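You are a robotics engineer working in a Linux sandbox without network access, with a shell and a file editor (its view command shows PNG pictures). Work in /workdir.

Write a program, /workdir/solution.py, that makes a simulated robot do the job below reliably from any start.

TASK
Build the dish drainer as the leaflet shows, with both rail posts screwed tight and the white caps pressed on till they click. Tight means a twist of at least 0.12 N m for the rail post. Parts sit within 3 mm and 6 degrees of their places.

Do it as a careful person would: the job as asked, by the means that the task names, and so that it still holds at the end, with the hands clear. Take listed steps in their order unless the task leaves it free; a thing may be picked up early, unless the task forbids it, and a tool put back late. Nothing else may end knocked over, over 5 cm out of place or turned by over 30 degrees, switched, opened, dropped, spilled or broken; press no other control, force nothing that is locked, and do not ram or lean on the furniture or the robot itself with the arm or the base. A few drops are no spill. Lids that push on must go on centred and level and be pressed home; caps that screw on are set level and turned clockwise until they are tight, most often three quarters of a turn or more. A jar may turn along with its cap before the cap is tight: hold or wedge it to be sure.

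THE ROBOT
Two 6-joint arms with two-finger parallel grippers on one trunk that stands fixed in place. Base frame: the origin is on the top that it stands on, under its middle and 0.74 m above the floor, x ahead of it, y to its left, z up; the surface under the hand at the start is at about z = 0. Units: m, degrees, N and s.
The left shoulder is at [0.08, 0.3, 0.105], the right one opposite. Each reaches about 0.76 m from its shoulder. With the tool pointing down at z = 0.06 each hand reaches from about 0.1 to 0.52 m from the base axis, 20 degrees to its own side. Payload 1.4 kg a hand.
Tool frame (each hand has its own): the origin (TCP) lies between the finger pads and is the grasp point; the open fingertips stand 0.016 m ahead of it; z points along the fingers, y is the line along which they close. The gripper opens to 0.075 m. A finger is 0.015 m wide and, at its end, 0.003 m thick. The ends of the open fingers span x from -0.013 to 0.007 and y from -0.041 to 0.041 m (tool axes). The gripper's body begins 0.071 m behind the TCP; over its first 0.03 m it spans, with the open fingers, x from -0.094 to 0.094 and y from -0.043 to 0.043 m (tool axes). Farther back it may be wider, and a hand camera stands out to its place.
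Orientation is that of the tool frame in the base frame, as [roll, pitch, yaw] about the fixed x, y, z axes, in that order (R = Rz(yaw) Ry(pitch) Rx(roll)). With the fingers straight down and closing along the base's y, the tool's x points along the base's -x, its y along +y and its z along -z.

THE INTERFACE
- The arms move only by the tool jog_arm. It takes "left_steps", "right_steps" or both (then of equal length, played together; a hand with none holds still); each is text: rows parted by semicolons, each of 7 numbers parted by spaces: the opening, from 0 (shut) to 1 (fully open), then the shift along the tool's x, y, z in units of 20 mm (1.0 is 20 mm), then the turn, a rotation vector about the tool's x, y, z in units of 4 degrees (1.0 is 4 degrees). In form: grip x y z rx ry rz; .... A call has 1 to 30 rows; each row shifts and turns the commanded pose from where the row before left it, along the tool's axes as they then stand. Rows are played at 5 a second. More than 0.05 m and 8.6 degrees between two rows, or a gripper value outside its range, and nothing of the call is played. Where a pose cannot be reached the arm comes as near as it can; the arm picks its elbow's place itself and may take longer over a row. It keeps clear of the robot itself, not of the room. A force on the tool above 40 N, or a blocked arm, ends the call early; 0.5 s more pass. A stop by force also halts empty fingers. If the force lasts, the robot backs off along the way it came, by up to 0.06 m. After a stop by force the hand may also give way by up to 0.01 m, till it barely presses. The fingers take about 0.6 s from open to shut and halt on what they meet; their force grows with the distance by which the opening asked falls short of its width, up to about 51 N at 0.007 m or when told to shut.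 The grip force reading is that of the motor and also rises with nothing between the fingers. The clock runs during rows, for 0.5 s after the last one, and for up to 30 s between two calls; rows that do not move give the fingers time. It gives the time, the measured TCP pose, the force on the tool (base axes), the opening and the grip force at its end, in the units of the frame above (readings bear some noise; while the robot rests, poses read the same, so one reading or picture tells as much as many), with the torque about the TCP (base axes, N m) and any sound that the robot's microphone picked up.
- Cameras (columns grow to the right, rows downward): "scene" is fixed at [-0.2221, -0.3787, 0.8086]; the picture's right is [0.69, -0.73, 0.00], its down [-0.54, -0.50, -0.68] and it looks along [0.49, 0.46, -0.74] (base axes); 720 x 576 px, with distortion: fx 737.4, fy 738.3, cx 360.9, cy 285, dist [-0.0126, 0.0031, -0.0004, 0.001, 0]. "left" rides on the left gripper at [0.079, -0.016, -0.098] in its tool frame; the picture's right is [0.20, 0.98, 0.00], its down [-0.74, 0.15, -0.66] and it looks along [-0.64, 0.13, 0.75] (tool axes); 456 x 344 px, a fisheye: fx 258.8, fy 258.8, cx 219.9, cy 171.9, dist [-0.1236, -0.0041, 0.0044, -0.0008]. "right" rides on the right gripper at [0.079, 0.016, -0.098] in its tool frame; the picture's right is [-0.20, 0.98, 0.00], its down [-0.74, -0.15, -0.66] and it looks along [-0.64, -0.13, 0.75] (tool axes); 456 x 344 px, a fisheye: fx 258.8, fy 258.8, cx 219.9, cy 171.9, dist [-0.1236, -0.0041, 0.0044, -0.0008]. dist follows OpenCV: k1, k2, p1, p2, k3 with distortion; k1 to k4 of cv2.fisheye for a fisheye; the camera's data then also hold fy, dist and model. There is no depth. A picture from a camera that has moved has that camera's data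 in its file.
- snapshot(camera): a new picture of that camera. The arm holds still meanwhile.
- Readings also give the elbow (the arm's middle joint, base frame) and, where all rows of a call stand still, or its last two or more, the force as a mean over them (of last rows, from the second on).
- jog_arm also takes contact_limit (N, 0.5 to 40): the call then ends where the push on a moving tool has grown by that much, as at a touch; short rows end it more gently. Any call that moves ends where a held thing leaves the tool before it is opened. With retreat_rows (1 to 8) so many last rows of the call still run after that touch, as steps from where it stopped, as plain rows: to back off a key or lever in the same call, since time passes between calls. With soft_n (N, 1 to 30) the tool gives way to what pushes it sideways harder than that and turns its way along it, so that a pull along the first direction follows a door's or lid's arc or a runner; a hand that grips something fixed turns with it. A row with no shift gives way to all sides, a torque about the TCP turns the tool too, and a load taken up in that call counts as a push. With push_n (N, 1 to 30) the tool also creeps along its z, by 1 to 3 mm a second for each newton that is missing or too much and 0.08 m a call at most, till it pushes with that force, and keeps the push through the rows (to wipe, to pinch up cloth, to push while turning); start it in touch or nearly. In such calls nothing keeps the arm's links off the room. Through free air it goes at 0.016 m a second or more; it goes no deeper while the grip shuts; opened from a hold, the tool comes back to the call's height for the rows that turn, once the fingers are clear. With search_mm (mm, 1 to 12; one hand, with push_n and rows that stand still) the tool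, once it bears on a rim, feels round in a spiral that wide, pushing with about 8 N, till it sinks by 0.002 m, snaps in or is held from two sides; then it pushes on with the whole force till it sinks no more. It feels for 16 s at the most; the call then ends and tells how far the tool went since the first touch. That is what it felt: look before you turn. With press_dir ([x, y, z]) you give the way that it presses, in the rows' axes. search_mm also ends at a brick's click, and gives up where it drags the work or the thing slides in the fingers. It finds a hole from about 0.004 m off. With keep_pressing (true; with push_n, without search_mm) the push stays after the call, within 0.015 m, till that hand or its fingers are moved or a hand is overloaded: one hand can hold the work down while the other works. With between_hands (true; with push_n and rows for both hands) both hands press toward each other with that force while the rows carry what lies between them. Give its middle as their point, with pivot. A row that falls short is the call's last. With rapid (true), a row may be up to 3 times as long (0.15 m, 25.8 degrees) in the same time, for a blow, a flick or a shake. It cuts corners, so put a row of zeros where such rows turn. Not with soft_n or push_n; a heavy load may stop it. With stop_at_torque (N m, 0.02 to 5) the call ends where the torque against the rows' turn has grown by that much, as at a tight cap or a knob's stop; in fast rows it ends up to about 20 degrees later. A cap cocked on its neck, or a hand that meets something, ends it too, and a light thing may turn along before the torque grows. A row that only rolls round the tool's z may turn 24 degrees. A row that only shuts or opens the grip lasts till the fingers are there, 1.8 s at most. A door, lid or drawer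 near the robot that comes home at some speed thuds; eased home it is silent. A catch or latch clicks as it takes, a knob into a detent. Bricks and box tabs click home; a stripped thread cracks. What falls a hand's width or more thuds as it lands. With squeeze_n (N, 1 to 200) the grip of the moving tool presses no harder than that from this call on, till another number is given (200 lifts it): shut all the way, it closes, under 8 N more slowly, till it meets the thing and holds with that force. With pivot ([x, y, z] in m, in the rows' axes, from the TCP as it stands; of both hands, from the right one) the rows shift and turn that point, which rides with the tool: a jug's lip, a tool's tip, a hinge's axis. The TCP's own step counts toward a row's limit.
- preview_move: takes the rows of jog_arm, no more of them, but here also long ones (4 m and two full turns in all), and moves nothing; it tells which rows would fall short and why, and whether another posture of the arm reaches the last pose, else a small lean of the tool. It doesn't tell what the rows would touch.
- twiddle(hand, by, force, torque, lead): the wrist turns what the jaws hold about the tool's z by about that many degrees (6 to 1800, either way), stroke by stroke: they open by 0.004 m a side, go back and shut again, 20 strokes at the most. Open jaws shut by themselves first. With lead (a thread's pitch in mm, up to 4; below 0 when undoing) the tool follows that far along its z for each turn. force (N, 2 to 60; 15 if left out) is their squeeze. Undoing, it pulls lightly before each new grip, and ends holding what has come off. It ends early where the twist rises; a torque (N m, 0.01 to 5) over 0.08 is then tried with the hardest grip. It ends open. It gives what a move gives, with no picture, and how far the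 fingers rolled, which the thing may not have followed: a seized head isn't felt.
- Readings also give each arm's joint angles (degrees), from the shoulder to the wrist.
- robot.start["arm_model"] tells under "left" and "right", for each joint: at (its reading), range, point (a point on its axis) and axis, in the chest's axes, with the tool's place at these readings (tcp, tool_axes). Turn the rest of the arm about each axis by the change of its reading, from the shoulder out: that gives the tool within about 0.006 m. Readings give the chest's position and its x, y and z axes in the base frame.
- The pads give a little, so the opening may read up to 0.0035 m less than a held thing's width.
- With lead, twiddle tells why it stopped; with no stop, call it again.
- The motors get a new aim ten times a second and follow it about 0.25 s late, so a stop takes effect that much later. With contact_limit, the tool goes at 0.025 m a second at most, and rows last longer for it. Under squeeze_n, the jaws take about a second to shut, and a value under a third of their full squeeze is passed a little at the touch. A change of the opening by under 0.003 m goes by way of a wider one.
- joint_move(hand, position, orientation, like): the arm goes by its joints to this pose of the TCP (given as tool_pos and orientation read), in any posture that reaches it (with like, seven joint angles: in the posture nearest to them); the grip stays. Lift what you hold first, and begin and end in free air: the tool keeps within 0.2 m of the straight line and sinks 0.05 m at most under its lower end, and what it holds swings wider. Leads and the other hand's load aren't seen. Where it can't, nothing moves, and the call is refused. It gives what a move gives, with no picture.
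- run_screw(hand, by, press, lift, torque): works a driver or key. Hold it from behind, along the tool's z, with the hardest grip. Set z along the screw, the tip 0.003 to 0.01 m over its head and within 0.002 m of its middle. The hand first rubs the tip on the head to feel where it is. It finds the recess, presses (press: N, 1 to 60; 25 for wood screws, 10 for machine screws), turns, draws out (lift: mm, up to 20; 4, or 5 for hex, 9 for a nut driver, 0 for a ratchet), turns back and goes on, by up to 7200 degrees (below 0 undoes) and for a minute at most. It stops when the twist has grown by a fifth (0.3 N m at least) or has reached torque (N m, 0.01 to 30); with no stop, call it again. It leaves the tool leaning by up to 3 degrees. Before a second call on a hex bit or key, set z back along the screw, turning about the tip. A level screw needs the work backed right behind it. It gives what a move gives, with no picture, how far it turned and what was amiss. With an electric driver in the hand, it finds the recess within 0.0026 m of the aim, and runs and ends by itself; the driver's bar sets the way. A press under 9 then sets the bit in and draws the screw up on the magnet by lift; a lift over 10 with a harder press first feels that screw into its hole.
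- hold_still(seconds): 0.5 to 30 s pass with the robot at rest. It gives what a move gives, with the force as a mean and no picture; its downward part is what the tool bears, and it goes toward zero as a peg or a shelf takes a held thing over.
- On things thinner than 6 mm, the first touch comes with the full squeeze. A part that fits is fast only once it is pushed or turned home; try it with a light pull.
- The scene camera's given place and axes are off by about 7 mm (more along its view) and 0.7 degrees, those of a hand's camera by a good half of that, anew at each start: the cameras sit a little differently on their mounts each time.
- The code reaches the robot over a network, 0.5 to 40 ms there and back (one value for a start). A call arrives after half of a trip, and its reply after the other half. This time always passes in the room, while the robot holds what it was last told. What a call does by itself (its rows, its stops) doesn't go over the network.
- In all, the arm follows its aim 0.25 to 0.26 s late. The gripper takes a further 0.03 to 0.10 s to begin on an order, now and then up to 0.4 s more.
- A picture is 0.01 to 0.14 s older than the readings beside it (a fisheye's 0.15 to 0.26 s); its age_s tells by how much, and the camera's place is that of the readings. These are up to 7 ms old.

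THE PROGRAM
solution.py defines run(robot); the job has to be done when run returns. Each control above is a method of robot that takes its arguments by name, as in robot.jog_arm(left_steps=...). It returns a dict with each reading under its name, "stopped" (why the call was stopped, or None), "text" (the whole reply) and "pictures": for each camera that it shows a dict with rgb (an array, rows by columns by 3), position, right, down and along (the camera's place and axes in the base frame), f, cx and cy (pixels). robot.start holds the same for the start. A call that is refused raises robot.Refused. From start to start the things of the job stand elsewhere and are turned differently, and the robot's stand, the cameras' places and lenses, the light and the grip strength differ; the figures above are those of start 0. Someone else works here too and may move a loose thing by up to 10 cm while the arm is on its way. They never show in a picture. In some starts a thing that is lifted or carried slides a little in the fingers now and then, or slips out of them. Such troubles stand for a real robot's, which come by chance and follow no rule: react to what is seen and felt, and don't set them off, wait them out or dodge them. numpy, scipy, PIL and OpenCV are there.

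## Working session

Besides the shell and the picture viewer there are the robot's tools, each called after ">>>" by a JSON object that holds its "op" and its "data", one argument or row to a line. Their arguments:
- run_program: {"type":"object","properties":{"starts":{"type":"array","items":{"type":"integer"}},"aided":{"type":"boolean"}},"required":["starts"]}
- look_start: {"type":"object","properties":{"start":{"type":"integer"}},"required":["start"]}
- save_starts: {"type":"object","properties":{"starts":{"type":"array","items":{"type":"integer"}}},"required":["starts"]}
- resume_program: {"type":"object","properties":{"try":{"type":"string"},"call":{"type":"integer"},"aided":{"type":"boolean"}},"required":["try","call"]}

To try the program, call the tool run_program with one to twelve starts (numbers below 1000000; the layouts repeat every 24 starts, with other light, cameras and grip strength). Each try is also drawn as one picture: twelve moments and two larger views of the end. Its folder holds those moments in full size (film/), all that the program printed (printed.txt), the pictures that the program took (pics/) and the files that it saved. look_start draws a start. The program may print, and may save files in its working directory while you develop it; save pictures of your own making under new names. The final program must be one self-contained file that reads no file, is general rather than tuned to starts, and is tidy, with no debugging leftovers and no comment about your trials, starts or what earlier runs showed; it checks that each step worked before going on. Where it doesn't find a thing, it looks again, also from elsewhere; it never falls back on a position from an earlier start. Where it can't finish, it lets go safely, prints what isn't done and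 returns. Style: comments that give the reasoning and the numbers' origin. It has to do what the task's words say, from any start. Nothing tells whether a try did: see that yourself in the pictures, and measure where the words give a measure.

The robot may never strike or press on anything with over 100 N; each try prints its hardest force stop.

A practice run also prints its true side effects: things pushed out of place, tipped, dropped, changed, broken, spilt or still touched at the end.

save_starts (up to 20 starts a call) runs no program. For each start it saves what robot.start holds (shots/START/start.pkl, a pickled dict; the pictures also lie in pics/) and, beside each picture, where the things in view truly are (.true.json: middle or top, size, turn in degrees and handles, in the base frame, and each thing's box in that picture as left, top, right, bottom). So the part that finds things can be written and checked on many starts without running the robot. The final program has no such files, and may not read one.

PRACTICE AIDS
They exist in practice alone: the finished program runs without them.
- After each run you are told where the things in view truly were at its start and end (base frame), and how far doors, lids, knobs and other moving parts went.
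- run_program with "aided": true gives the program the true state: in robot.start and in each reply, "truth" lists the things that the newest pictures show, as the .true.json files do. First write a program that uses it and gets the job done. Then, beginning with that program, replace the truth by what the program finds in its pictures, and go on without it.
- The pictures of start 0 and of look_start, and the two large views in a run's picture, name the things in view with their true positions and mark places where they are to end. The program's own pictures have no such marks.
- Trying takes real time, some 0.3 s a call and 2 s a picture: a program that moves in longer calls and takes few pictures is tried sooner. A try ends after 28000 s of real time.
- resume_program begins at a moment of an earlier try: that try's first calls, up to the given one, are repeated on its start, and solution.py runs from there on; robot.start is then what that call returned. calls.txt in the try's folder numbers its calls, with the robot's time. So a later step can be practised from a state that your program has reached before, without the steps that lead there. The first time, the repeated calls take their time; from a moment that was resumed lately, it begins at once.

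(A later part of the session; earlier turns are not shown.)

>>> {"op": "run_program", "data": {
  "starts": [1012,1013,1014,1015,1016,1017,1018,1019,1020,1021,1022,1023]
}}

```text
start 1012: the program ran to its end; ended at 1460 s after 798 calls; force stops 0; side effects: none; picture: runs/050_start1012/film.png
truly, at the start (base frame, m): drainer base middle [0.366, 0.061, 0.014], turned -97.0 degrees; plate peg middle [0.216, 0.336, 0.054], turned -80.0 degrees; plate peg middle [0.26, 0.344, 0.054], turned -80.0 degrees; plate peg middle [0.304, 0.352, 0.054], turned -80.0 degrees; plate peg middle [0.349, 0.36, 0.054], turned -80.0 degrees; plate peg middle [0.393, 0.368, 0.054], turned -80.0 degrees; plate peg middle [0.225, 0.283, 0.054], turned -80.0 degrees; plate peg middle [0.27, 0.291, 0.054], turned -80.0 degrees; plate peg middle [0.314, 0.299, 0.054], turned -80.0 degrees; plate peg middle [0.358, 0.307, 0.054], turned -80.0 degrees; plate peg middle [0.403, 0.315, 0.054], turned -80.0 degrees; glass peg middle [0.339, -0.232, 0.074], turned -91.0 degrees; glass peg middle [0.389, -0.232, 0.074], turned -91.0 degrees; glass peg middle [0.439, -0.233, 0.074], turned -91.0 degrees; cloth rail middle [0.144, 0.107, 0.008], turned -74.0 degrees; cutlery cup middle [0.266, -0.194, 0.05], turned 6.0 degrees
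truly, at the end (base frame, m): drainer base middle [0.361, 0.059, 0.014], turned -99.0 degrees; plate peg middle [0.39, 0.15, 0.058], turned -140.0 degrees; plate peg middle [0.396, 0.19, 0.058], turned -129.0 degrees; plate peg middle [0.308, 0.082, 0.058], turned -153.0 degrees; plate peg middle [0.321, 0.161, 0.058], turned -45.0 degrees; plate peg middle [0.327, 0.201, 0.058], turned -32.0 degrees; plate peg middle [0.372, 0.032, 0.058], turned -129.0 degrees; plate peg middle [0.378, 0.071, 0.058], turned -129.0 degrees; plate peg middle [0.384, 0.111, 0.058], turned -104.0 degrees; plate peg middle [0.302, 0.042, 0.058], turned -129.0 degrees; plate peg middle [0.314, 0.122, 0.058], turned -177.0 degrees; glass peg middle [0.366, -0.008, 0.078], turned -107.0 degrees; glass peg middle [0.292, 0.004, 0.078], turned -42.0 degrees; glass peg middle [0.282, -0.061, 0.078], turned -65.0 degrees; cloth rail middle [0.434, 0.083, 0.151], turned -99.0 degrees; cutlery cup middle [0.371, -0.066, 0.06], turned 19.0 degrees
The dish drainer is built.

start 1013: the program ran to its end; ended at 1477 s after 800 calls; force stops 0; side effects: none; picture: runs/050_start1013/film.png
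truly, at the start (base frame, m): drainer base middle [0.381, 0.094, 0.014], turned -88.0 degrees; plate peg middle [0.287, 0.418, 0.054], turned -99.0 degrees; plate peg middle [0.332, 0.412, 0.054], turned -99.0 degrees; plate peg middle [0.376, 0.405, 0.054], turned -99.0 degrees; plate peg middle [0.421, 0.398, 0.054], turned -99.0 degrees; plate peg middle [0.465, 0.392, 0.054], turned -99.0 degrees; plate peg middle [0.279, 0.365, 0.054], turned -99.0 degrees; plate peg middle [0.324, 0.358, 0.054], turned -99.0 degrees; plate peg middle [0.368, 0.352, 0.054], turned -99.0 degrees; plate peg middle [0.413, 0.345, 0.054], turned -99.0 degrees; plate peg middle [0.457, 0.338, 0.054], turned -99.0 degrees; glass peg middle [0.275, -0.143, 0.074], turned -86.0 degrees; glass peg middle [0.325, -0.14, 0.074], turned -86.0 degrees; glass peg middle [0.375, -0.137, 0.074], turned -86.0 degrees; cloth rail middle [0.232, 0.147, 0.008], turned -82.0 degrees; cutlery cup middle [0.131, -0.02, 0.05], turned -81.0 degrees
truly, at the end (base frame, m): drainer base middle [0.376, 0.095, 0.014], turned -87.0 degrees; plate peg middle [0.385, 0.231, 0.058], turned -179.0 degrees; plate peg middle [0.322, 0.068, 0.058], turned 171.0 degrees; plate peg middle [0.318, 0.148, 0.058], turned 157.0 degrees; plate peg middle [0.316, 0.188, 0.058], turned 158.0 degrees; plate peg middle [0.315, 0.228, 0.058], turned -178.0 degrees; plate peg middle [0.392, 0.071, 0.058], turned -144.0 degrees; plate peg middle [0.39, 0.111, 0.058], turned -142.0 degrees; plate peg middle [0.388, 0.151, 0.058], turned -142.0 degrees; plate peg middle [0.386, 0.191, 0.058], turned -141.0 degrees; plate peg middle [0.32, 0.108, 0.058], turned -178.0 degrees; glass peg middle [0.394, 0.031, 0.078], turned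 -99.0 degrees; glass peg middle [0.322, -0.037, 0.078], turned -54.0 degrees; glass peg middle [0.319, 0.028, 0.078], turned -70.0 degrees; cloth rail middle [0.442, 0.134, 0.151], turned -87.0 degrees; cutlery cup middle [0.411, -0.026, 0.06], turned -129.0 degrees
Setback: the left arm was held up (out of reach).
Setback: the left arm was held up (out of reach).
The dish drainer is built.

start 1014: the program ran to its end; ended at 1535 s after 828 calls; force stops 0; side effects: none; picture: runs/050_start1014/film.png
truly, at the start (base frame, m): drainer base middle [0.333, 0.087, 0.014], turned -90.0 degrees; plate peg middle [0.28, 0.403, 0.054], turned -91.0 degrees; plate peg middle [0.325, 0.401, 0.054], turned -91.0 degrees; plate peg middle [0.37, 0.4, 0.054], turned -91.0 degrees; plate peg middle [0.415, 0.399, 0.054], turned -91.0 degrees; plate peg middle [0.46, 0.398, 0.054], turned -91.0 degrees; plate peg middle [0.279, 0.349, 0.054], turned -91.0 degrees; plate peg middle [0.324, 0.348, 0.054], turned -91.0 degrees; plate peg middle [0.369, 0.346, 0.054], turned -91.0 degrees; plate peg middle [0.414, 0.345, 0.054], turned -91.0 degrees; plate peg middle [0.459, 0.344, 0.054], turned -91.0 degrees; glass peg middle [0.289, -0.116, 0.074], turned -90.0 degrees; glass peg middle [0.339, -0.116, 0.074], turned -90.0 degrees; glass peg middle [0.389, -0.116, 0.074], turned -90.0 degrees; cloth rail middle [0.083, 0.189, 0.008], turned 170.0 degrees; cutlery cup middle [0.185, -0.22, 0.05], turned -166.0 degrees
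truly, at the end (base frame, m): drainer base middle [0.33, 0.088, 0.014], turned -90.0 degrees; plate peg middle [0.345, 0.183, 0.058], turned -180.0 degrees; plate peg middle [0.275, 0.063, 0.058], turned 147.0 degrees; plate peg middle [0.275, 0.103, 0.058], turned 132.0 degrees; plate peg middle [0.275, 0.184, 0.058], turned 93.0 degrees; plate peg middle [0.274, 0.223, 0.058], turned 143.0 degrees; plate peg middle [0.344, 0.063, 0.058], turned -144.0 degrees; plate peg middle [0.345, 0.104, 0.058], turned -131.0 degrees; plate peg middle [0.345, 0.143, 0.058], turned -132.0 degrees; plate peg middle [0.344, 0.223, 0.058], turned -108.0 degrees; plate peg middle [0.275, 0.143, 0.058], turned 169.0 degrees; glass peg middle [0.345, 0.023, 0.078], turned -51.0 degrees; glass peg middle [0.27, 0.023, 0.078], turned -56.0 degrees; glass peg middle [0.27, -0.042, 0.078], turned -49.0 degrees; cloth rail middle [0.397, 0.124, 0.151], turned -90.0 degrees; cutlery cup middle [0.359, -0.034, 0.06], turned -124.0 degrees
Setback: the cap does not show where it was.
The dish drainer is built.

start 1015: the program ran to its end; ended at 1494 s after 802 calls; force stops 1, the hardest at 40 N; side effects: none; picture: runs/050_start1015/film.png
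truly, at the start (base frame, m): drainer base middle [0.37, 0.111, 0.014], turned -93.0 degrees; plate peg middle [0.225, 0.407, 0.054], turned -102.0 degrees; plate peg middle [0.269, 0.398, 0.054], turned -102.0 degrees; plate peg middle [0.313, 0.389, 0.054], turned -102.0 degrees; plate peg middle [0.357, 0.379, 0.054], turned -102.0 degrees; plate peg middle [0.214, 0.354, 0.054], turned -102.0 degrees; plate peg middle [0.258, 0.345, 0.054], turned -102.0 degrees; plate peg middle [0.302, 0.336, 0.054], turned -102.0 degrees; plate peg middle [0.346, 0.327, 0.054], turned -102.0 degrees; glass peg middle [0.283, -0.154, 0.074], turned -60.0 degrees; glass peg middle [0.327, -0.129, 0.074], turned -60.0 degrees; glass peg middle [0.37, -0.104, 0.074], turned -60.0 degrees; cloth rail middle [0.236, 0.12, 0.008], turned -95.0 degrees; cutlery cup middle [0.095, 0.101, 0.05], turned 141.0 degrees; peg cap middle [0.495, -0.177, 0.011], turned 50.0 degrees; peg cap middle [0.18, 0.059, 0.011], turned -13.0 degrees
truly, at the end (base frame, m): drainer base middle [0.366, 0.11, 0.014], turned -93.0 degrees; plate peg middle [0.314, 0.168, 0.058], turned 117.0 degrees; plate peg middle [0.31, 0.088, 0.058], turned 143.0 degrees; plate peg middle [0.312, 0.128, 0.058], turned 166.0 degrees; plate peg middle [0.316, 0.208, 0.058], turned -171.0 degrees; plate peg middle [0.318, 0.248, 0.058], turned -39.0 degrees; plate peg middle [0.384, 0.164, 0.058], turned -172.0 degrees; plate peg middle [0.38, 0.085, 0.058], turned -172.0 degrees; plate peg middle [0.382, 0.125, 0.058], turned -159.0 degrees; plate peg middle [0.386, 0.204, 0.058], turned -124.0 degrees; plate peg middle [0.388, 0.244, 0.058], turned -124.0 degrees; glass peg middle [0.378, 0.045, 0.078], turned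 -14.0 degrees; glass peg middle [0.303, 0.049, 0.078], turned -36.0 degrees; glass peg middle [0.3, -0.016, 0.078], turned -38.0 degrees; cloth rail middle [0.436, 0.142, 0.151], turned -93.0 degrees; cutlery cup middle [0.39, -0.014, 0.06], turned 76.0 degrees
Setback: the left arm was held up (stopped in row 6 (left hand): the force on the tool passed its limit at 40 N (the readings are from after the stop); the commanded pose is now the measured one).
The dish drainer is built.

start 1016: the program ran to its end; ended at 1487 s after 775 calls; force stops 0; side effects: none; picture: runs/050_start1016/film.png
truly, at the start (base frame, m): drainer base middle [0.346, 0.171, 0.014], turned -91.0 degrees; plate peg middle [0.259, 0.492, 0.054], turned -70.0 degrees; plate peg middle [0.301, 0.507, 0.054], turned -70.0 degrees; plate peg middle [0.344, 0.522, 0.054], turned -70.0 degrees; plate peg middle [0.386, 0.537, 0.054], turned -70.0 degrees; plate peg middle [0.428, 0.552, 0.054], turned -70.0 degrees; plate peg middle [0.277, 0.441, 0.054], turned -70.0 degrees; plate peg middle [0.319, 0.456, 0.054], turned -70.0 degrees; plate peg middle [0.362, 0.471, 0.054], turned -70.0 degrees; plate peg middle [0.404, 0.486, 0.054], turned -70.0 degrees; plate peg middle [0.446, 0.502, 0.054], turned -70.0 degrees; glass peg middle [0.355, -0.071, 0.074], turned -96.0 degrees; glass peg middle [0.405, -0.076, 0.074], turned -96.0 degrees; glass peg middle [0.455, -0.081, 0.074], turned -96.0 degrees; cloth rail middle [0.173, 0.373, 0.008], turned -92.0 degrees; cutlery cup middle [0.107, -0.076, 0.05], turned 165.0 degrees
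truly, at the end (base frame, m): drainer base middle [0.335, 0.171, 0.014], turned -89.0 degrees; plate peg middle [0.349, 0.226, 0.058], turned -131.0 degrees; plate peg middle [0.279, 0.185, 0.058], turned -178.0 degrees; plate peg middle [0.278, 0.266, 0.058], turned 144.0 degrees; plate peg middle [0.35, 0.146, 0.058], turned -107.0 degrees; plate peg middle [0.349, 0.186, 0.058], turned -132.0 degrees; plate peg middle [0.348, 0.266, 0.058], turned -131.0 degrees; plate peg middle [0.28, 0.145, 0.058], turned -108.0 degrees; plate peg middle [0.279, 0.226, 0.058], turned 180.0 degrees; glass peg middle [0.351, 0.106, 0.078], turned -51.0 degrees; glass peg middle [0.276, 0.105, 0.078], turned -56.0 degrees; glass peg middle [0.277, 0.041, 0.078], turned -75.0 degrees; cloth rail middle [0.402, 0.207, 0.151], turned 91.0 degrees; cutlery cup middle [0.366, 0.049, 0.06], turned 120.0 degrees; peg cap middle [0.351, 0.106, 0.144], turned -59.0 degrees; peg cap middle [0.276, 0.105, 0.144], turned 37.0 degrees
The dish drainer is built.

start 1017: the program ran to its end; ended at 1506 s after 809 calls; force stops 0; side effects: none; picture: runs/050_start1017/film.png
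truly, at the start (base frame, m): drainer base middle [0.368, 0.114, 0.014], turned -93.0 degrees; plate peg middle [0.235, 0.414, 0.054], turned -99.0 degrees; plate peg middle [0.279, 0.407, 0.054], turned -99.0 degrees; plate peg middle [0.324, 0.4, 0.054], turned -99.0 degrees; plate peg middle [0.368, 0.394, 0.054], turned -99.0 degrees; plate peg middle [0.413, 0.387, 0.054], turned -99.0 degrees; plate peg middle [0.226, 0.36, 0.054], turned -99.0 degrees; plate peg middle [0.271, 0.354, 0.054], turned -99.0 degrees; plate peg middle [0.315, 0.347, 0.054], turned -99.0 degrees; plate peg middle [0.36, 0.34, 0.054], turned -99.0 degrees; plate peg middle [0.399, 0.336, 0.054], turned -98.0 degrees; glass peg middle [0.336, -0.109, 0.074], turned -92.0 degrees; glass peg middle [0.386, -0.111, 0.074], turned -92.0 degrees; glass peg middle [0.436, -0.113, 0.074], turned -92.0 degrees; cloth rail middle [0.164, 0.099, 0.008], turned -86.0 degrees; cutlery cup middle [0.54, -0.183, 0.05], turned 109.0 degrees
truly, at the end (base frame, m): drainer base middle [0.357, 0.114, 0.014], turned -92.0 degrees; plate peg middle [0.301, 0.091, 0.058], turned 151.0 degrees; plate peg middle [0.302, 0.131, 0.058], turned 142.0 degrees; plate peg middle [0.304, 0.171, 0.058], turned 142.0 degrees; plate peg middle [0.306, 0.211, 0.058], turned -51.0 degrees; plate peg middle [0.307, 0.251, 0.058], turned -26.0 degrees; plate peg middle [0.371, 0.088, 0.058], turned -171.0 degrees; plate peg middle [0.372, 0.128, 0.058], turned -147.0 degrees; plate peg middle [0.374, 0.168, 0.058], turned -147.0 degrees; plate peg middle [0.376, 0.208, 0.058], turned -135.0 degrees; plate peg middle [0.377, 0.249, 0.058], turned -121.0 degrees; glass peg middle [0.37, 0.049, 0.078], turned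 -59.0 degrees; glass peg middle [0.294, 0.051, 0.078], turned -80.0 degrees; cloth rail middle [0.426, 0.147, 0.151], turned -92.0 degrees; peg cap middle [0.294, 0.051, 0.144], turned 101.0 degrees; peg cap middle [0.37, 0.049, 0.144], turned -79.0 degrees
Setback: the rail post does not show where it was.
The dish drainer is built.

start 1018: the program ran to its end; ended at 1405 s after 757 calls; force stops 0; side effects: none; picture: runs/050_start1018/film.png
truly, at the start (base frame, m): drainer base middle [0.372, 0.217, 0.014], turned -89.0 degrees; plate peg middle [0.282, 0.502, 0.054], turned -82.0 degrees; plate peg middle [0.327, 0.508, 0.054], turned -82.0 degrees; plate peg middle [0.371, 0.514, 0.054], turned -82.0 degrees; plate peg middle [0.416, 0.521, 0.054], turned -82.0 degrees; plate peg middle [0.46, 0.527, 0.054], turned -82.0 degrees; plate peg middle [0.289, 0.449, 0.054], turned -82.0 degrees; plate peg middle [0.334, 0.455, 0.054], turned -82.0 degrees; plate peg middle [0.379, 0.461, 0.054], turned -82.0 degrees; plate peg middle [0.423, 0.467, 0.054], turned -82.0 degrees; plate peg middle [0.468, 0.473, 0.054], turned -82.0 degrees; glass peg middle [0.235, -0.061, 0.074], turned -82.0 degrees; glass peg middle [0.285, -0.053, 0.074], turned -82.0 degrees; glass peg middle [0.334, -0.046, 0.074], turned -82.0 degrees; cloth rail middle [0.181, 0.272, 0.008], turned -84.0 degrees; cutlery cup middle [0.142, -0.032, 0.05], turned 16.0 degrees
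truly, at the end (base frame, m): drainer base middle [0.364, 0.216, 0.014], turned -88.0 degrees; plate peg middle [0.377, 0.311, 0.058], turned -142.0 degrees; plate peg middle [0.376, 0.352, 0.058], turned -143.0 degrees; plate peg middle [0.308, 0.23, 0.058], turned 147.0 degrees; plate peg middle [0.307, 0.31, 0.058], turned -179.0 degrees; plate peg middle [0.306, 0.35, 0.058], turned 146.0 degrees; plate peg middle [0.38, 0.191, 0.058], turned -118.0 degrees; plate peg middle [0.379, 0.232, 0.058], turned -130.0 degrees; plate peg middle [0.378, 0.272, 0.058], turned -131.0 degrees; plate peg middle [0.31, 0.19, 0.058], turned -119.0 degrees; plate peg middle [0.308, 0.27, 0.058], turned -178.0 degrees; glass peg middle [0.381, 0.152, 0.078], turned -10.0 degrees; glass peg middle [0.306, 0.15, 0.078], turned -75.0 degrees; glass peg middle [0.308, 0.085, 0.078], turned -52.0 degrees; cloth rail middle [0.432, 0.253, 0.151], turned -89.0 degrees; cutlery cup middle [0.397, 0.095, 0.06], turned 106.0 degrees
The dish drainer is built.

start 1019: the program ran to its end; ended at 1594 s after 854 calls; force stops 0; side effects: none; picture: runs/050_start1019/film.png
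truly, at the start (base frame, m): drainer base middle [0.363, 0.072, 0.014], turned -85.0 degrees; plate peg middle [0.227, 0.35, 0.054], turned -70.0 degrees; plate peg middle [0.269, 0.366, 0.054], turned -70.0 degrees; plate peg middle [0.312, 0.381, 0.054], turned -70.0 degrees; plate peg middle [0.354, 0.397, 0.054], turned -70.0 degrees; plate peg middle [0.396, 0.412, 0.054], turned -70.0 degrees; plate peg middle [0.246, 0.3, 0.054], turned -70.0 degrees; plate peg middle [0.288, 0.315, 0.054], turned -70.0 degrees; plate peg middle [0.33, 0.33, 0.054], turned -70.0 degrees; plate peg middle [0.373, 0.346, 0.054], turned -70.0 degrees; plate peg middle [0.415, 0.361, 0.054], turned -70.0 degrees; glass peg middle [0.322, -0.181, 0.074], turned -71.0 degrees; glass peg middle [0.37, -0.164, 0.074], turned -71.0 degrees; glass peg middle [0.417, -0.148, 0.074], turned -71.0 degrees; cloth rail middle [0.133, 0.294, 0.008], turned 90.0 degrees; cutlery cup middle [0.185, -0.098, 0.05], turned 131.0 degrees
truly, at the end (base frame, m): drainer base middle [0.359, 0.071, 0.014], turned -85.0 degrees; plate peg middle [0.369, 0.127, 0.058], turned -115.0 degrees; plate peg middle [0.361, 0.207, 0.058], turned -141.0 degrees; plate peg middle [0.304, 0.081, 0.058], turned -150.0 degrees; plate peg middle [0.3, 0.121, 0.058], turned -140.0 degrees; plate peg middle [0.292, 0.201, 0.058], turned 139.0 degrees; plate peg middle [0.377, 0.048, 0.058], turned -138.0 degrees; plate peg middle [0.373, 0.088, 0.058], turned -126.0 degrees; plate peg middle [0.366, 0.167, 0.058], turned -127.0 degrees; plate peg middle [0.307, 0.042, 0.058], turned -140.0 degrees; plate peg middle [0.296, 0.161, 0.058], turned -151.0 degrees; glass peg middle [0.381, 0.008, 0.078], turned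 -74.0 degrees; glass peg middle [0.312, -0.064, 0.078], turned -52.0 degrees; glass peg middle [0.306, 0.001, 0.078], turned -29.0 degrees; cloth rail middle [0.423, 0.113, 0.151], turned 95.0 degrees; cutlery cup middle [0.401, -0.047, 0.06], turned 121.0 degrees
Setback: the cutlery cup does not show where it was.
Setback: the plate peg is not seen to sit in its place.
The dish drainer is built.

start 1020: the program ran to its end; ended at 1438 s after 781 calls; force stops 0; side effects: none; picture: runs/050_start1020/film.png
truly, at the start (base frame, m): drainer base middle [0.358, 0.082, 0.014], turned -91.0 degrees; plate peg middle [0.335, 0.427, 0.054], turned -98.0 degrees; plate peg middle [0.379, 0.421, 0.054], turned -98.0 degrees; plate peg middle [0.424, 0.415, 0.054], turned -98.0 degrees; plate peg middle [0.468, 0.409, 0.054], turned -98.0 degrees; plate peg middle [0.513, 0.403, 0.054], turned -98.0 degrees; plate peg middle [0.327, 0.374, 0.054], turned -98.0 degrees; plate peg middle [0.372, 0.368, 0.054], turned -98.0 degrees; plate peg middle [0.416, 0.362, 0.054], turned -98.0 degrees; plate peg middle [0.461, 0.355, 0.054], turned -98.0 degrees; plate peg middle [0.506, 0.349, 0.054], turned -98.0 degrees; glass peg middle [0.326, -0.157, 0.074], turned -89.0 degrees; glass peg middle [0.376, -0.157, 0.074], turned -89.0 degrees; glass peg middle [0.426, -0.156, 0.074], turned -89.0 degrees; cloth rail middle [0.202, 0.177, 0.008], turned 103.0 degrees; cutlery cup middle [0.115, -0.108, 0.05], turned -171.0 degrees
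truly, at the end (base frame, m): drainer base middle [0.35, 0.083, 0.014], turned -91.0 degrees; plate peg middle [0.366, 0.178, 0.058], turned 177.0 degrees; plate peg middle [0.295, 0.059, 0.058], turned 144.0 degrees; plate peg middle [0.295, 0.099, 0.058], turned 156.0 degrees; plate peg middle [0.365, 0.058, 0.058], turned -145.0 degrees; plate peg middle [0.365, 0.098, 0.058], turned -146.0 degrees; plate peg middle [0.366, 0.138, 0.058], turned -146.0 degrees; plate peg middle [0.367, 0.218, 0.058], turned -134.0 degrees; plate peg middle [0.296, 0.139, 0.058], turned -158.0 degrees; glass peg middle [0.364, 0.018, 0.078], turned -104.0 degrees; glass peg middle [0.289, 0.019, 0.078], turned -55.0 degrees; glass peg middle [0.288, -0.046, 0.078], turned -54.0 degrees; cloth rail middle [0.418, 0.117, 0.151], turned 89.0 degrees; cutlery cup middle [0.379, -0.04, 0.06], turned 177.0 degrees; peg cap middle [0.289, 0.019, 0.144], turned 100.0 degrees; peg cap middle [0.288, -0.046, 0.144], turned 48.0 degrees
The dish drainer is built.

start 1021: the program ran to its end; ended at 2691 s after 1367 calls; force stops 0; side effects: none; picture: runs/050_start1021/film.png
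truly, at the start (base frame, m): drainer base middle [0.317, 0.069, 0.014], turned 90.0 degrees; plate peg middle [0.208, 0.341, 0.054], turned -90.0 degrees; plate peg middle [0.253, 0.341, 0.054], turned -90.0 degrees; plate peg middle [0.298, 0.341, 0.054], turned -90.0 degrees; plate peg middle [0.343, 0.342, 0.054], turned -90.0 degrees; plate peg middle [0.388, 0.342, 0.054], turned -90.0 degrees; plate peg middle [0.208, 0.287, 0.054], turned -90.0 degrees; plate peg middle [0.253, 0.287, 0.054], turned -90.0 degrees; plate peg middle [0.298, 0.287, 0.054], turned -90.0 degrees; plate peg middle [0.343, 0.288, 0.054], turned -90.0 degrees; plate peg middle [0.388, 0.288, 0.054], turned -90.0 degrees; glass peg middle [0.278, -0.169, 0.074], turned -96.0 degrees; glass peg middle [0.327, -0.174, 0.074], turned -96.0 degrees; glass peg middle [0.377, -0.179, 0.074], turned -96.0 degrees; cloth rail middle [0.076, 0.153, 0.008], turned 159.0 degrees; cutlery cup middle [0.146, -0.014, 0.05], turned 62.0 degrees
truly, at the end (base frame, m): drainer base middle [0.312, 0.062, 0.014], turned 90.0 degrees; plate peg middle [0.298, 0.087, 0.058], turned -23.0 degrees; plate peg middle [0.367, -0.073, 0.058], turned 144.0 degrees; plate peg middle [0.367, -0.033, 0.058], turned 168.0 degrees; plate peg middle [0.367, 0.047, 0.058], turned 167.0 degrees; plate peg middle [0.367, 0.087, 0.058], turned 169.0 degrees; plate peg middle [0.298, 0.047, 0.058], turned 35.0 degrees; plate peg middle [0.367, 0.007, 0.058], turned 168.0 degrees; glass peg middle [0.372, 0.192, 0.078], turned -77.0 degrees; glass peg middle [0.372, 0.127, 0.078], turned -100.0 degrees; glass peg middle [0.298, 0.127, 0.078], turned -34.0 degrees; cloth rail middle [0.244, 0.027, 0.151], turned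 90.0 degrees; cutlery cup middle [0.282, 0.183, 0.06], turned 159.0 degrees; peg cap middle [0.372, 0.127, 0.144], turned -94.0 degrees; peg cap middle [0.372, 0.192, 0.144], turned -104.0 degrees; peg cap middle [0.158, -0.032, 0.011], turned 51.0 degrees
Setback: the rail post does not show where it was.
Setback: the plate peg is not seen to sit in its place.
Setback: the glass peg does not show where it was.
Setback: the right arm was held up (out of reach).
Setback: the left arm was held up (stopped in row 12 (left hand): the held thing left the tool; the commanded pose is now the measured one).
The cap has slipped out of the left hand.
Setback: the cap does not show where it was.
Setback: the cap is not between the fingers.
Setback: the cap is not between the fingers.
Setback: the cap is not between the fingers.
Setback: the cap is not between the fingers.
Setback: the cap is not between the fingers.
Setback: the cap is not between the fingers.
Setback: the cap is not between the fingers.
Setback: the cap is not between the fingers.
Setback: the cap is not between the fingers.
Setback: the cap does not go into its place.
Setback: the cap does not go into its place.
Setback: the cap is not between the fingers.
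Setback: the left arm was held up (stopped in row 18 (left hand): the held thing left the tool; the commanded pose is now the measured one).
The cap has slipped out of the left hand.
Setback: the cap is not between the fingers.
Not fitted: cap.

start 1022: the program ran to its end; ended at 1438 s after 781 calls; force stops 0; side effects: none; picture: runs/050_start1022/film.png
truly, at the start (base frame, m): drainer base middle [0.36, 0.042, 0.014], turned -99.0 degrees; plate peg middle [0.182, 0.348, 0.054], turned -98.0 degrees; plate peg middle [0.227, 0.342, 0.054], turned -98.0 degrees; plate peg middle [0.271, 0.336, 0.054], turned -98.0 degrees; plate peg middle [0.316, 0.33, 0.054], turned -98.0 degrees; plate peg middle [0.361, 0.323, 0.054], turned -98.0 degrees; plate peg middle [0.175, 0.294, 0.054], turned -98.0 degrees; plate peg middle [0.219, 0.288, 0.054], turned -98.0 degrees; plate peg middle [0.264, 0.282, 0.054], turned -98.0 degrees; plate peg middle [0.309, 0.276, 0.054], turned -98.0 degrees; plate peg middle [0.353, 0.27, 0.054], turned -98.0 degrees; glass peg middle [0.349, -0.185, 0.074], turned -89.0 degrees; glass peg middle [0.399, -0.184, 0.074], turned -89.0 degrees; glass peg middle [0.449, -0.183, 0.074], turned -89.0 degrees; cloth rail middle [0.217, 0.073, 0.008], turned -87.0 degrees; cutlery cup middle [0.18, -0.125, 0.05], turned 139.0 degrees
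truly, at the end (base frame, m): drainer base middle [0.358, 0.042, 0.014], turned -99.0 degrees; plate peg middle [0.306, 0.065, 0.058], turned -9.0 degrees; plate peg middle [0.299, 0.026, 0.058], turned -128.0 degrees; plate peg middle [0.311, 0.105, 0.058], turned 147.0 degrees; plate peg middle [0.318, 0.144, 0.058], turned -33.0 degrees; plate peg middle [0.324, 0.184, 0.058], turned -57.0 degrees; plate peg middle [0.375, 0.055, 0.058], turned 87.0 degrees; plate peg middle [0.369, 0.015, 0.058], turned -153.0 degrees; plate peg middle [0.38, 0.094, 0.058], turned -129.0 degrees; plate peg middle [0.393, 0.173, 0.058], turned -130.0 degrees; glass peg middle [0.363, -0.024, 0.078], turned -112.0 degrees; glass peg middle [0.288, -0.013, 0.078], turned -43.0 degrees; glass peg middle [0.279, -0.077, 0.078], turned -43.0 degrees; cloth rail middle [0.43, 0.066, 0.151], turned -99.0 degrees; cutlery cup middle [0.368, -0.084, 0.06], turned 129.0 degrees; peg cap middle [0.288, -0.013, 0.144], turned -7.0 degrees
The dish drainer is built.

start 1023: the program ran to its end; ended at 1457 s after 781 calls; force stops 0; side effects: none; picture: runs/050_start1023/film.png
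truly, at the start (base frame, m): drainer base middle [0.371, 0.094, 0.014], turned -85.0 degrees; plate peg middle [0.164, 0.396, 0.054], turned -87.0 degrees; plate peg middle [0.209, 0.398, 0.054], turned -87.0 degrees; plate peg middle [0.254, 0.4, 0.054], turned -87.0 degrees; plate peg middle [0.299, 0.403, 0.054], turned -87.0 degrees; plate peg middle [0.344, 0.405, 0.054], turned -87.0 degrees; plate peg middle [0.167, 0.342, 0.054], turned -87.0 degrees; plate peg middle [0.212, 0.344, 0.054], turned -87.0 degrees; plate peg middle [0.257, 0.347, 0.054], turned -87.0 degrees; plate peg middle [0.302, 0.349, 0.054], turned -87.0 degrees; plate peg middle [0.347, 0.351, 0.054], turned -87.0 degrees; glass peg middle [0.323, -0.16, 0.074], turned -87.0 degrees; glass peg middle [0.373, -0.158, 0.074], turned -87.0 degrees; glass peg middle [0.423, -0.155, 0.074], turned -87.0 degrees; cloth rail middle [0.236, 0.093, 0.008], turned 89.0 degrees; cutlery cup middle [0.142, -0.089, 0.05], turned -112.0 degrees
truly, at the end (base frame, m): drainer base middle [0.363, 0.097, 0.014], turned -84.0 degrees; plate peg middle [0.364, 0.233, 0.058], turned 161.0 degrees; plate peg middle [0.307, 0.107, 0.058], turned 138.0 degrees; plate peg middle [0.303, 0.146, 0.058], turned 125.0 degrees; plate peg middle [0.299, 0.186, 0.058], turned 126.0 degrees; plate peg middle [0.295, 0.226, 0.058], turned 138.0 degrees; plate peg middle [0.381, 0.074, 0.058], turned 162.0 degrees; plate peg middle [0.376, 0.113, 0.058], turned -139.0 degrees; plate peg middle [0.372, 0.154, 0.058], turned -163.0 degrees; plate peg middle [0.369, 0.193, 0.058], turned -138.0 degrees; plate peg middle [0.311, 0.067, 0.058], turned -138.0 degrees; glass peg middle [0.385, 0.034, 0.078], turned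 -92.0 degrees; glass peg middle [0.317, -0.038, 0.078], turned -52.0 degrees; glass peg middle [0.31, 0.027, 0.078], turned -52.0 degrees; cloth rail middle [0.427, 0.139, 0.151], turned 96.0 degrees; cutlery cup middle [0.405, -0.021, 0.06], turned -129.0 degrees
The dish drainer is built.
```

```bash
cd /workdir; ls runs/050_start1021 runs/050_start1021/film; python3 -c "
from PIL import Image
im=Image.open('runs/050_start1021/film.png'); print(im.size)"
```

```text
runs/050_start1021:
calls.txt
film
film.png
pics
printed.txt
solution.py

runs/050_start1021/film:
00_0s.png
01_52s.png
02_112s.png
03_255s.png
04_404s.png
05_622s.png
06_858s.png
07_1061s.png
08_1309s.png
09_1800s.png
10_2219s.png
11_2691s.png
(1280, 1000)
```

View /workdir/runs/050_start1021/film.png

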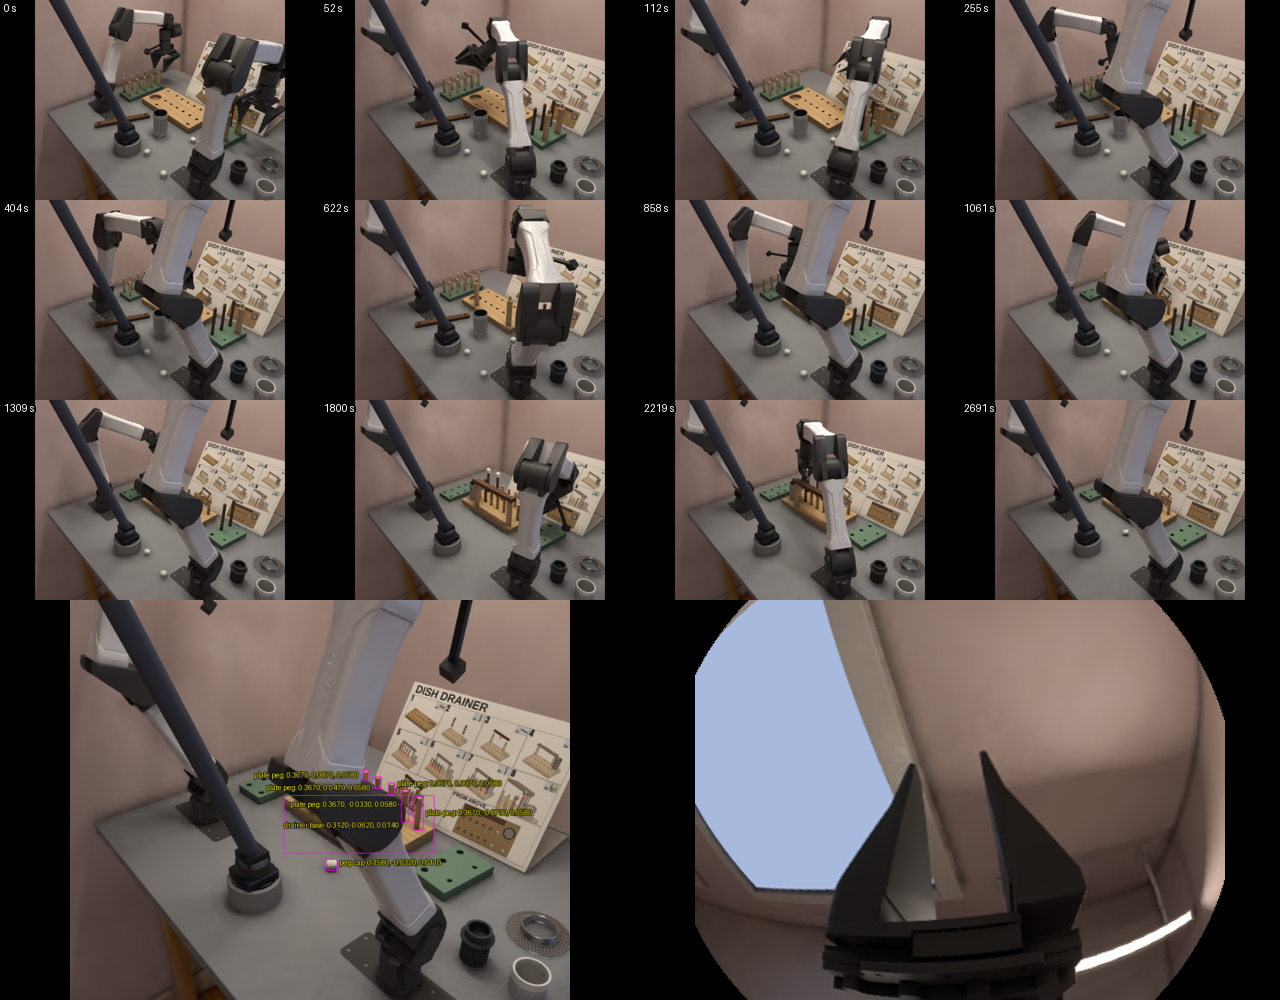

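```bash
cd /workdir && cat dev/fp.py; for s in 1012 1013 1014 1015 1016 1017 1018 1019 1020 1021 1022 1023; do echo -n "$s: "; grep -c -i click runs/050_start$s/calls.txt; done; tail -5 runs/050_start1012/calls.txt | cut -c1-250; ls runs/050_start1012/pics | tail -6; ls runs/050_start1021/pics | wc -l
```

```text
# pictures of a final-build run by call number: python3 dev/fp.py RUN call call ...
import sys,glob,os,cv2,numpy as np
d='/workdir/runs/'+sys.argv[1];fs=sorted(glob.glob(d+'/pics/*.png'),key=lambda f:int(os.path.basename(f).split('_')[0]))[3:]
cs=[int(l.split()[0]) for l in open(d+'/calls.txt') if 'snapshot' in l];M=dict(zip(cs,fs));ims=[]
for c in map(int,sys.argv[2:]):
    im=cv2.imread(M[c])[::-1,::-1].copy();cv2.putText(im,str(c)+M[c].split('_')[-1][:1],(3,14),0,.5,(0,255,255),1);ims.append(im)
while len(ims)%3: ims.append(ims[0]*0)
cv2.imwrite('/workdir/v/m.png',np.vstack([np.hstack(ims[i:i+3]) for i in range(0,len(ims),3)]))
1012: 0
1013: 0
1014: 0
1015: 0
1016: 0
1017: 0
1018: 0
1019: 0
1020: 0
1021: 0
1022: 0
1023: 0
794 1450.2 s jog_arm
795 1452.8 s jog_arm
796 1454.1 s jog_arm
797 1455.6 s jog_arm
798 1459.6 s jog_arm
834_right.json
834_right.png
842_right.json
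842_right.png
850_right.json
850_right.png
520
```

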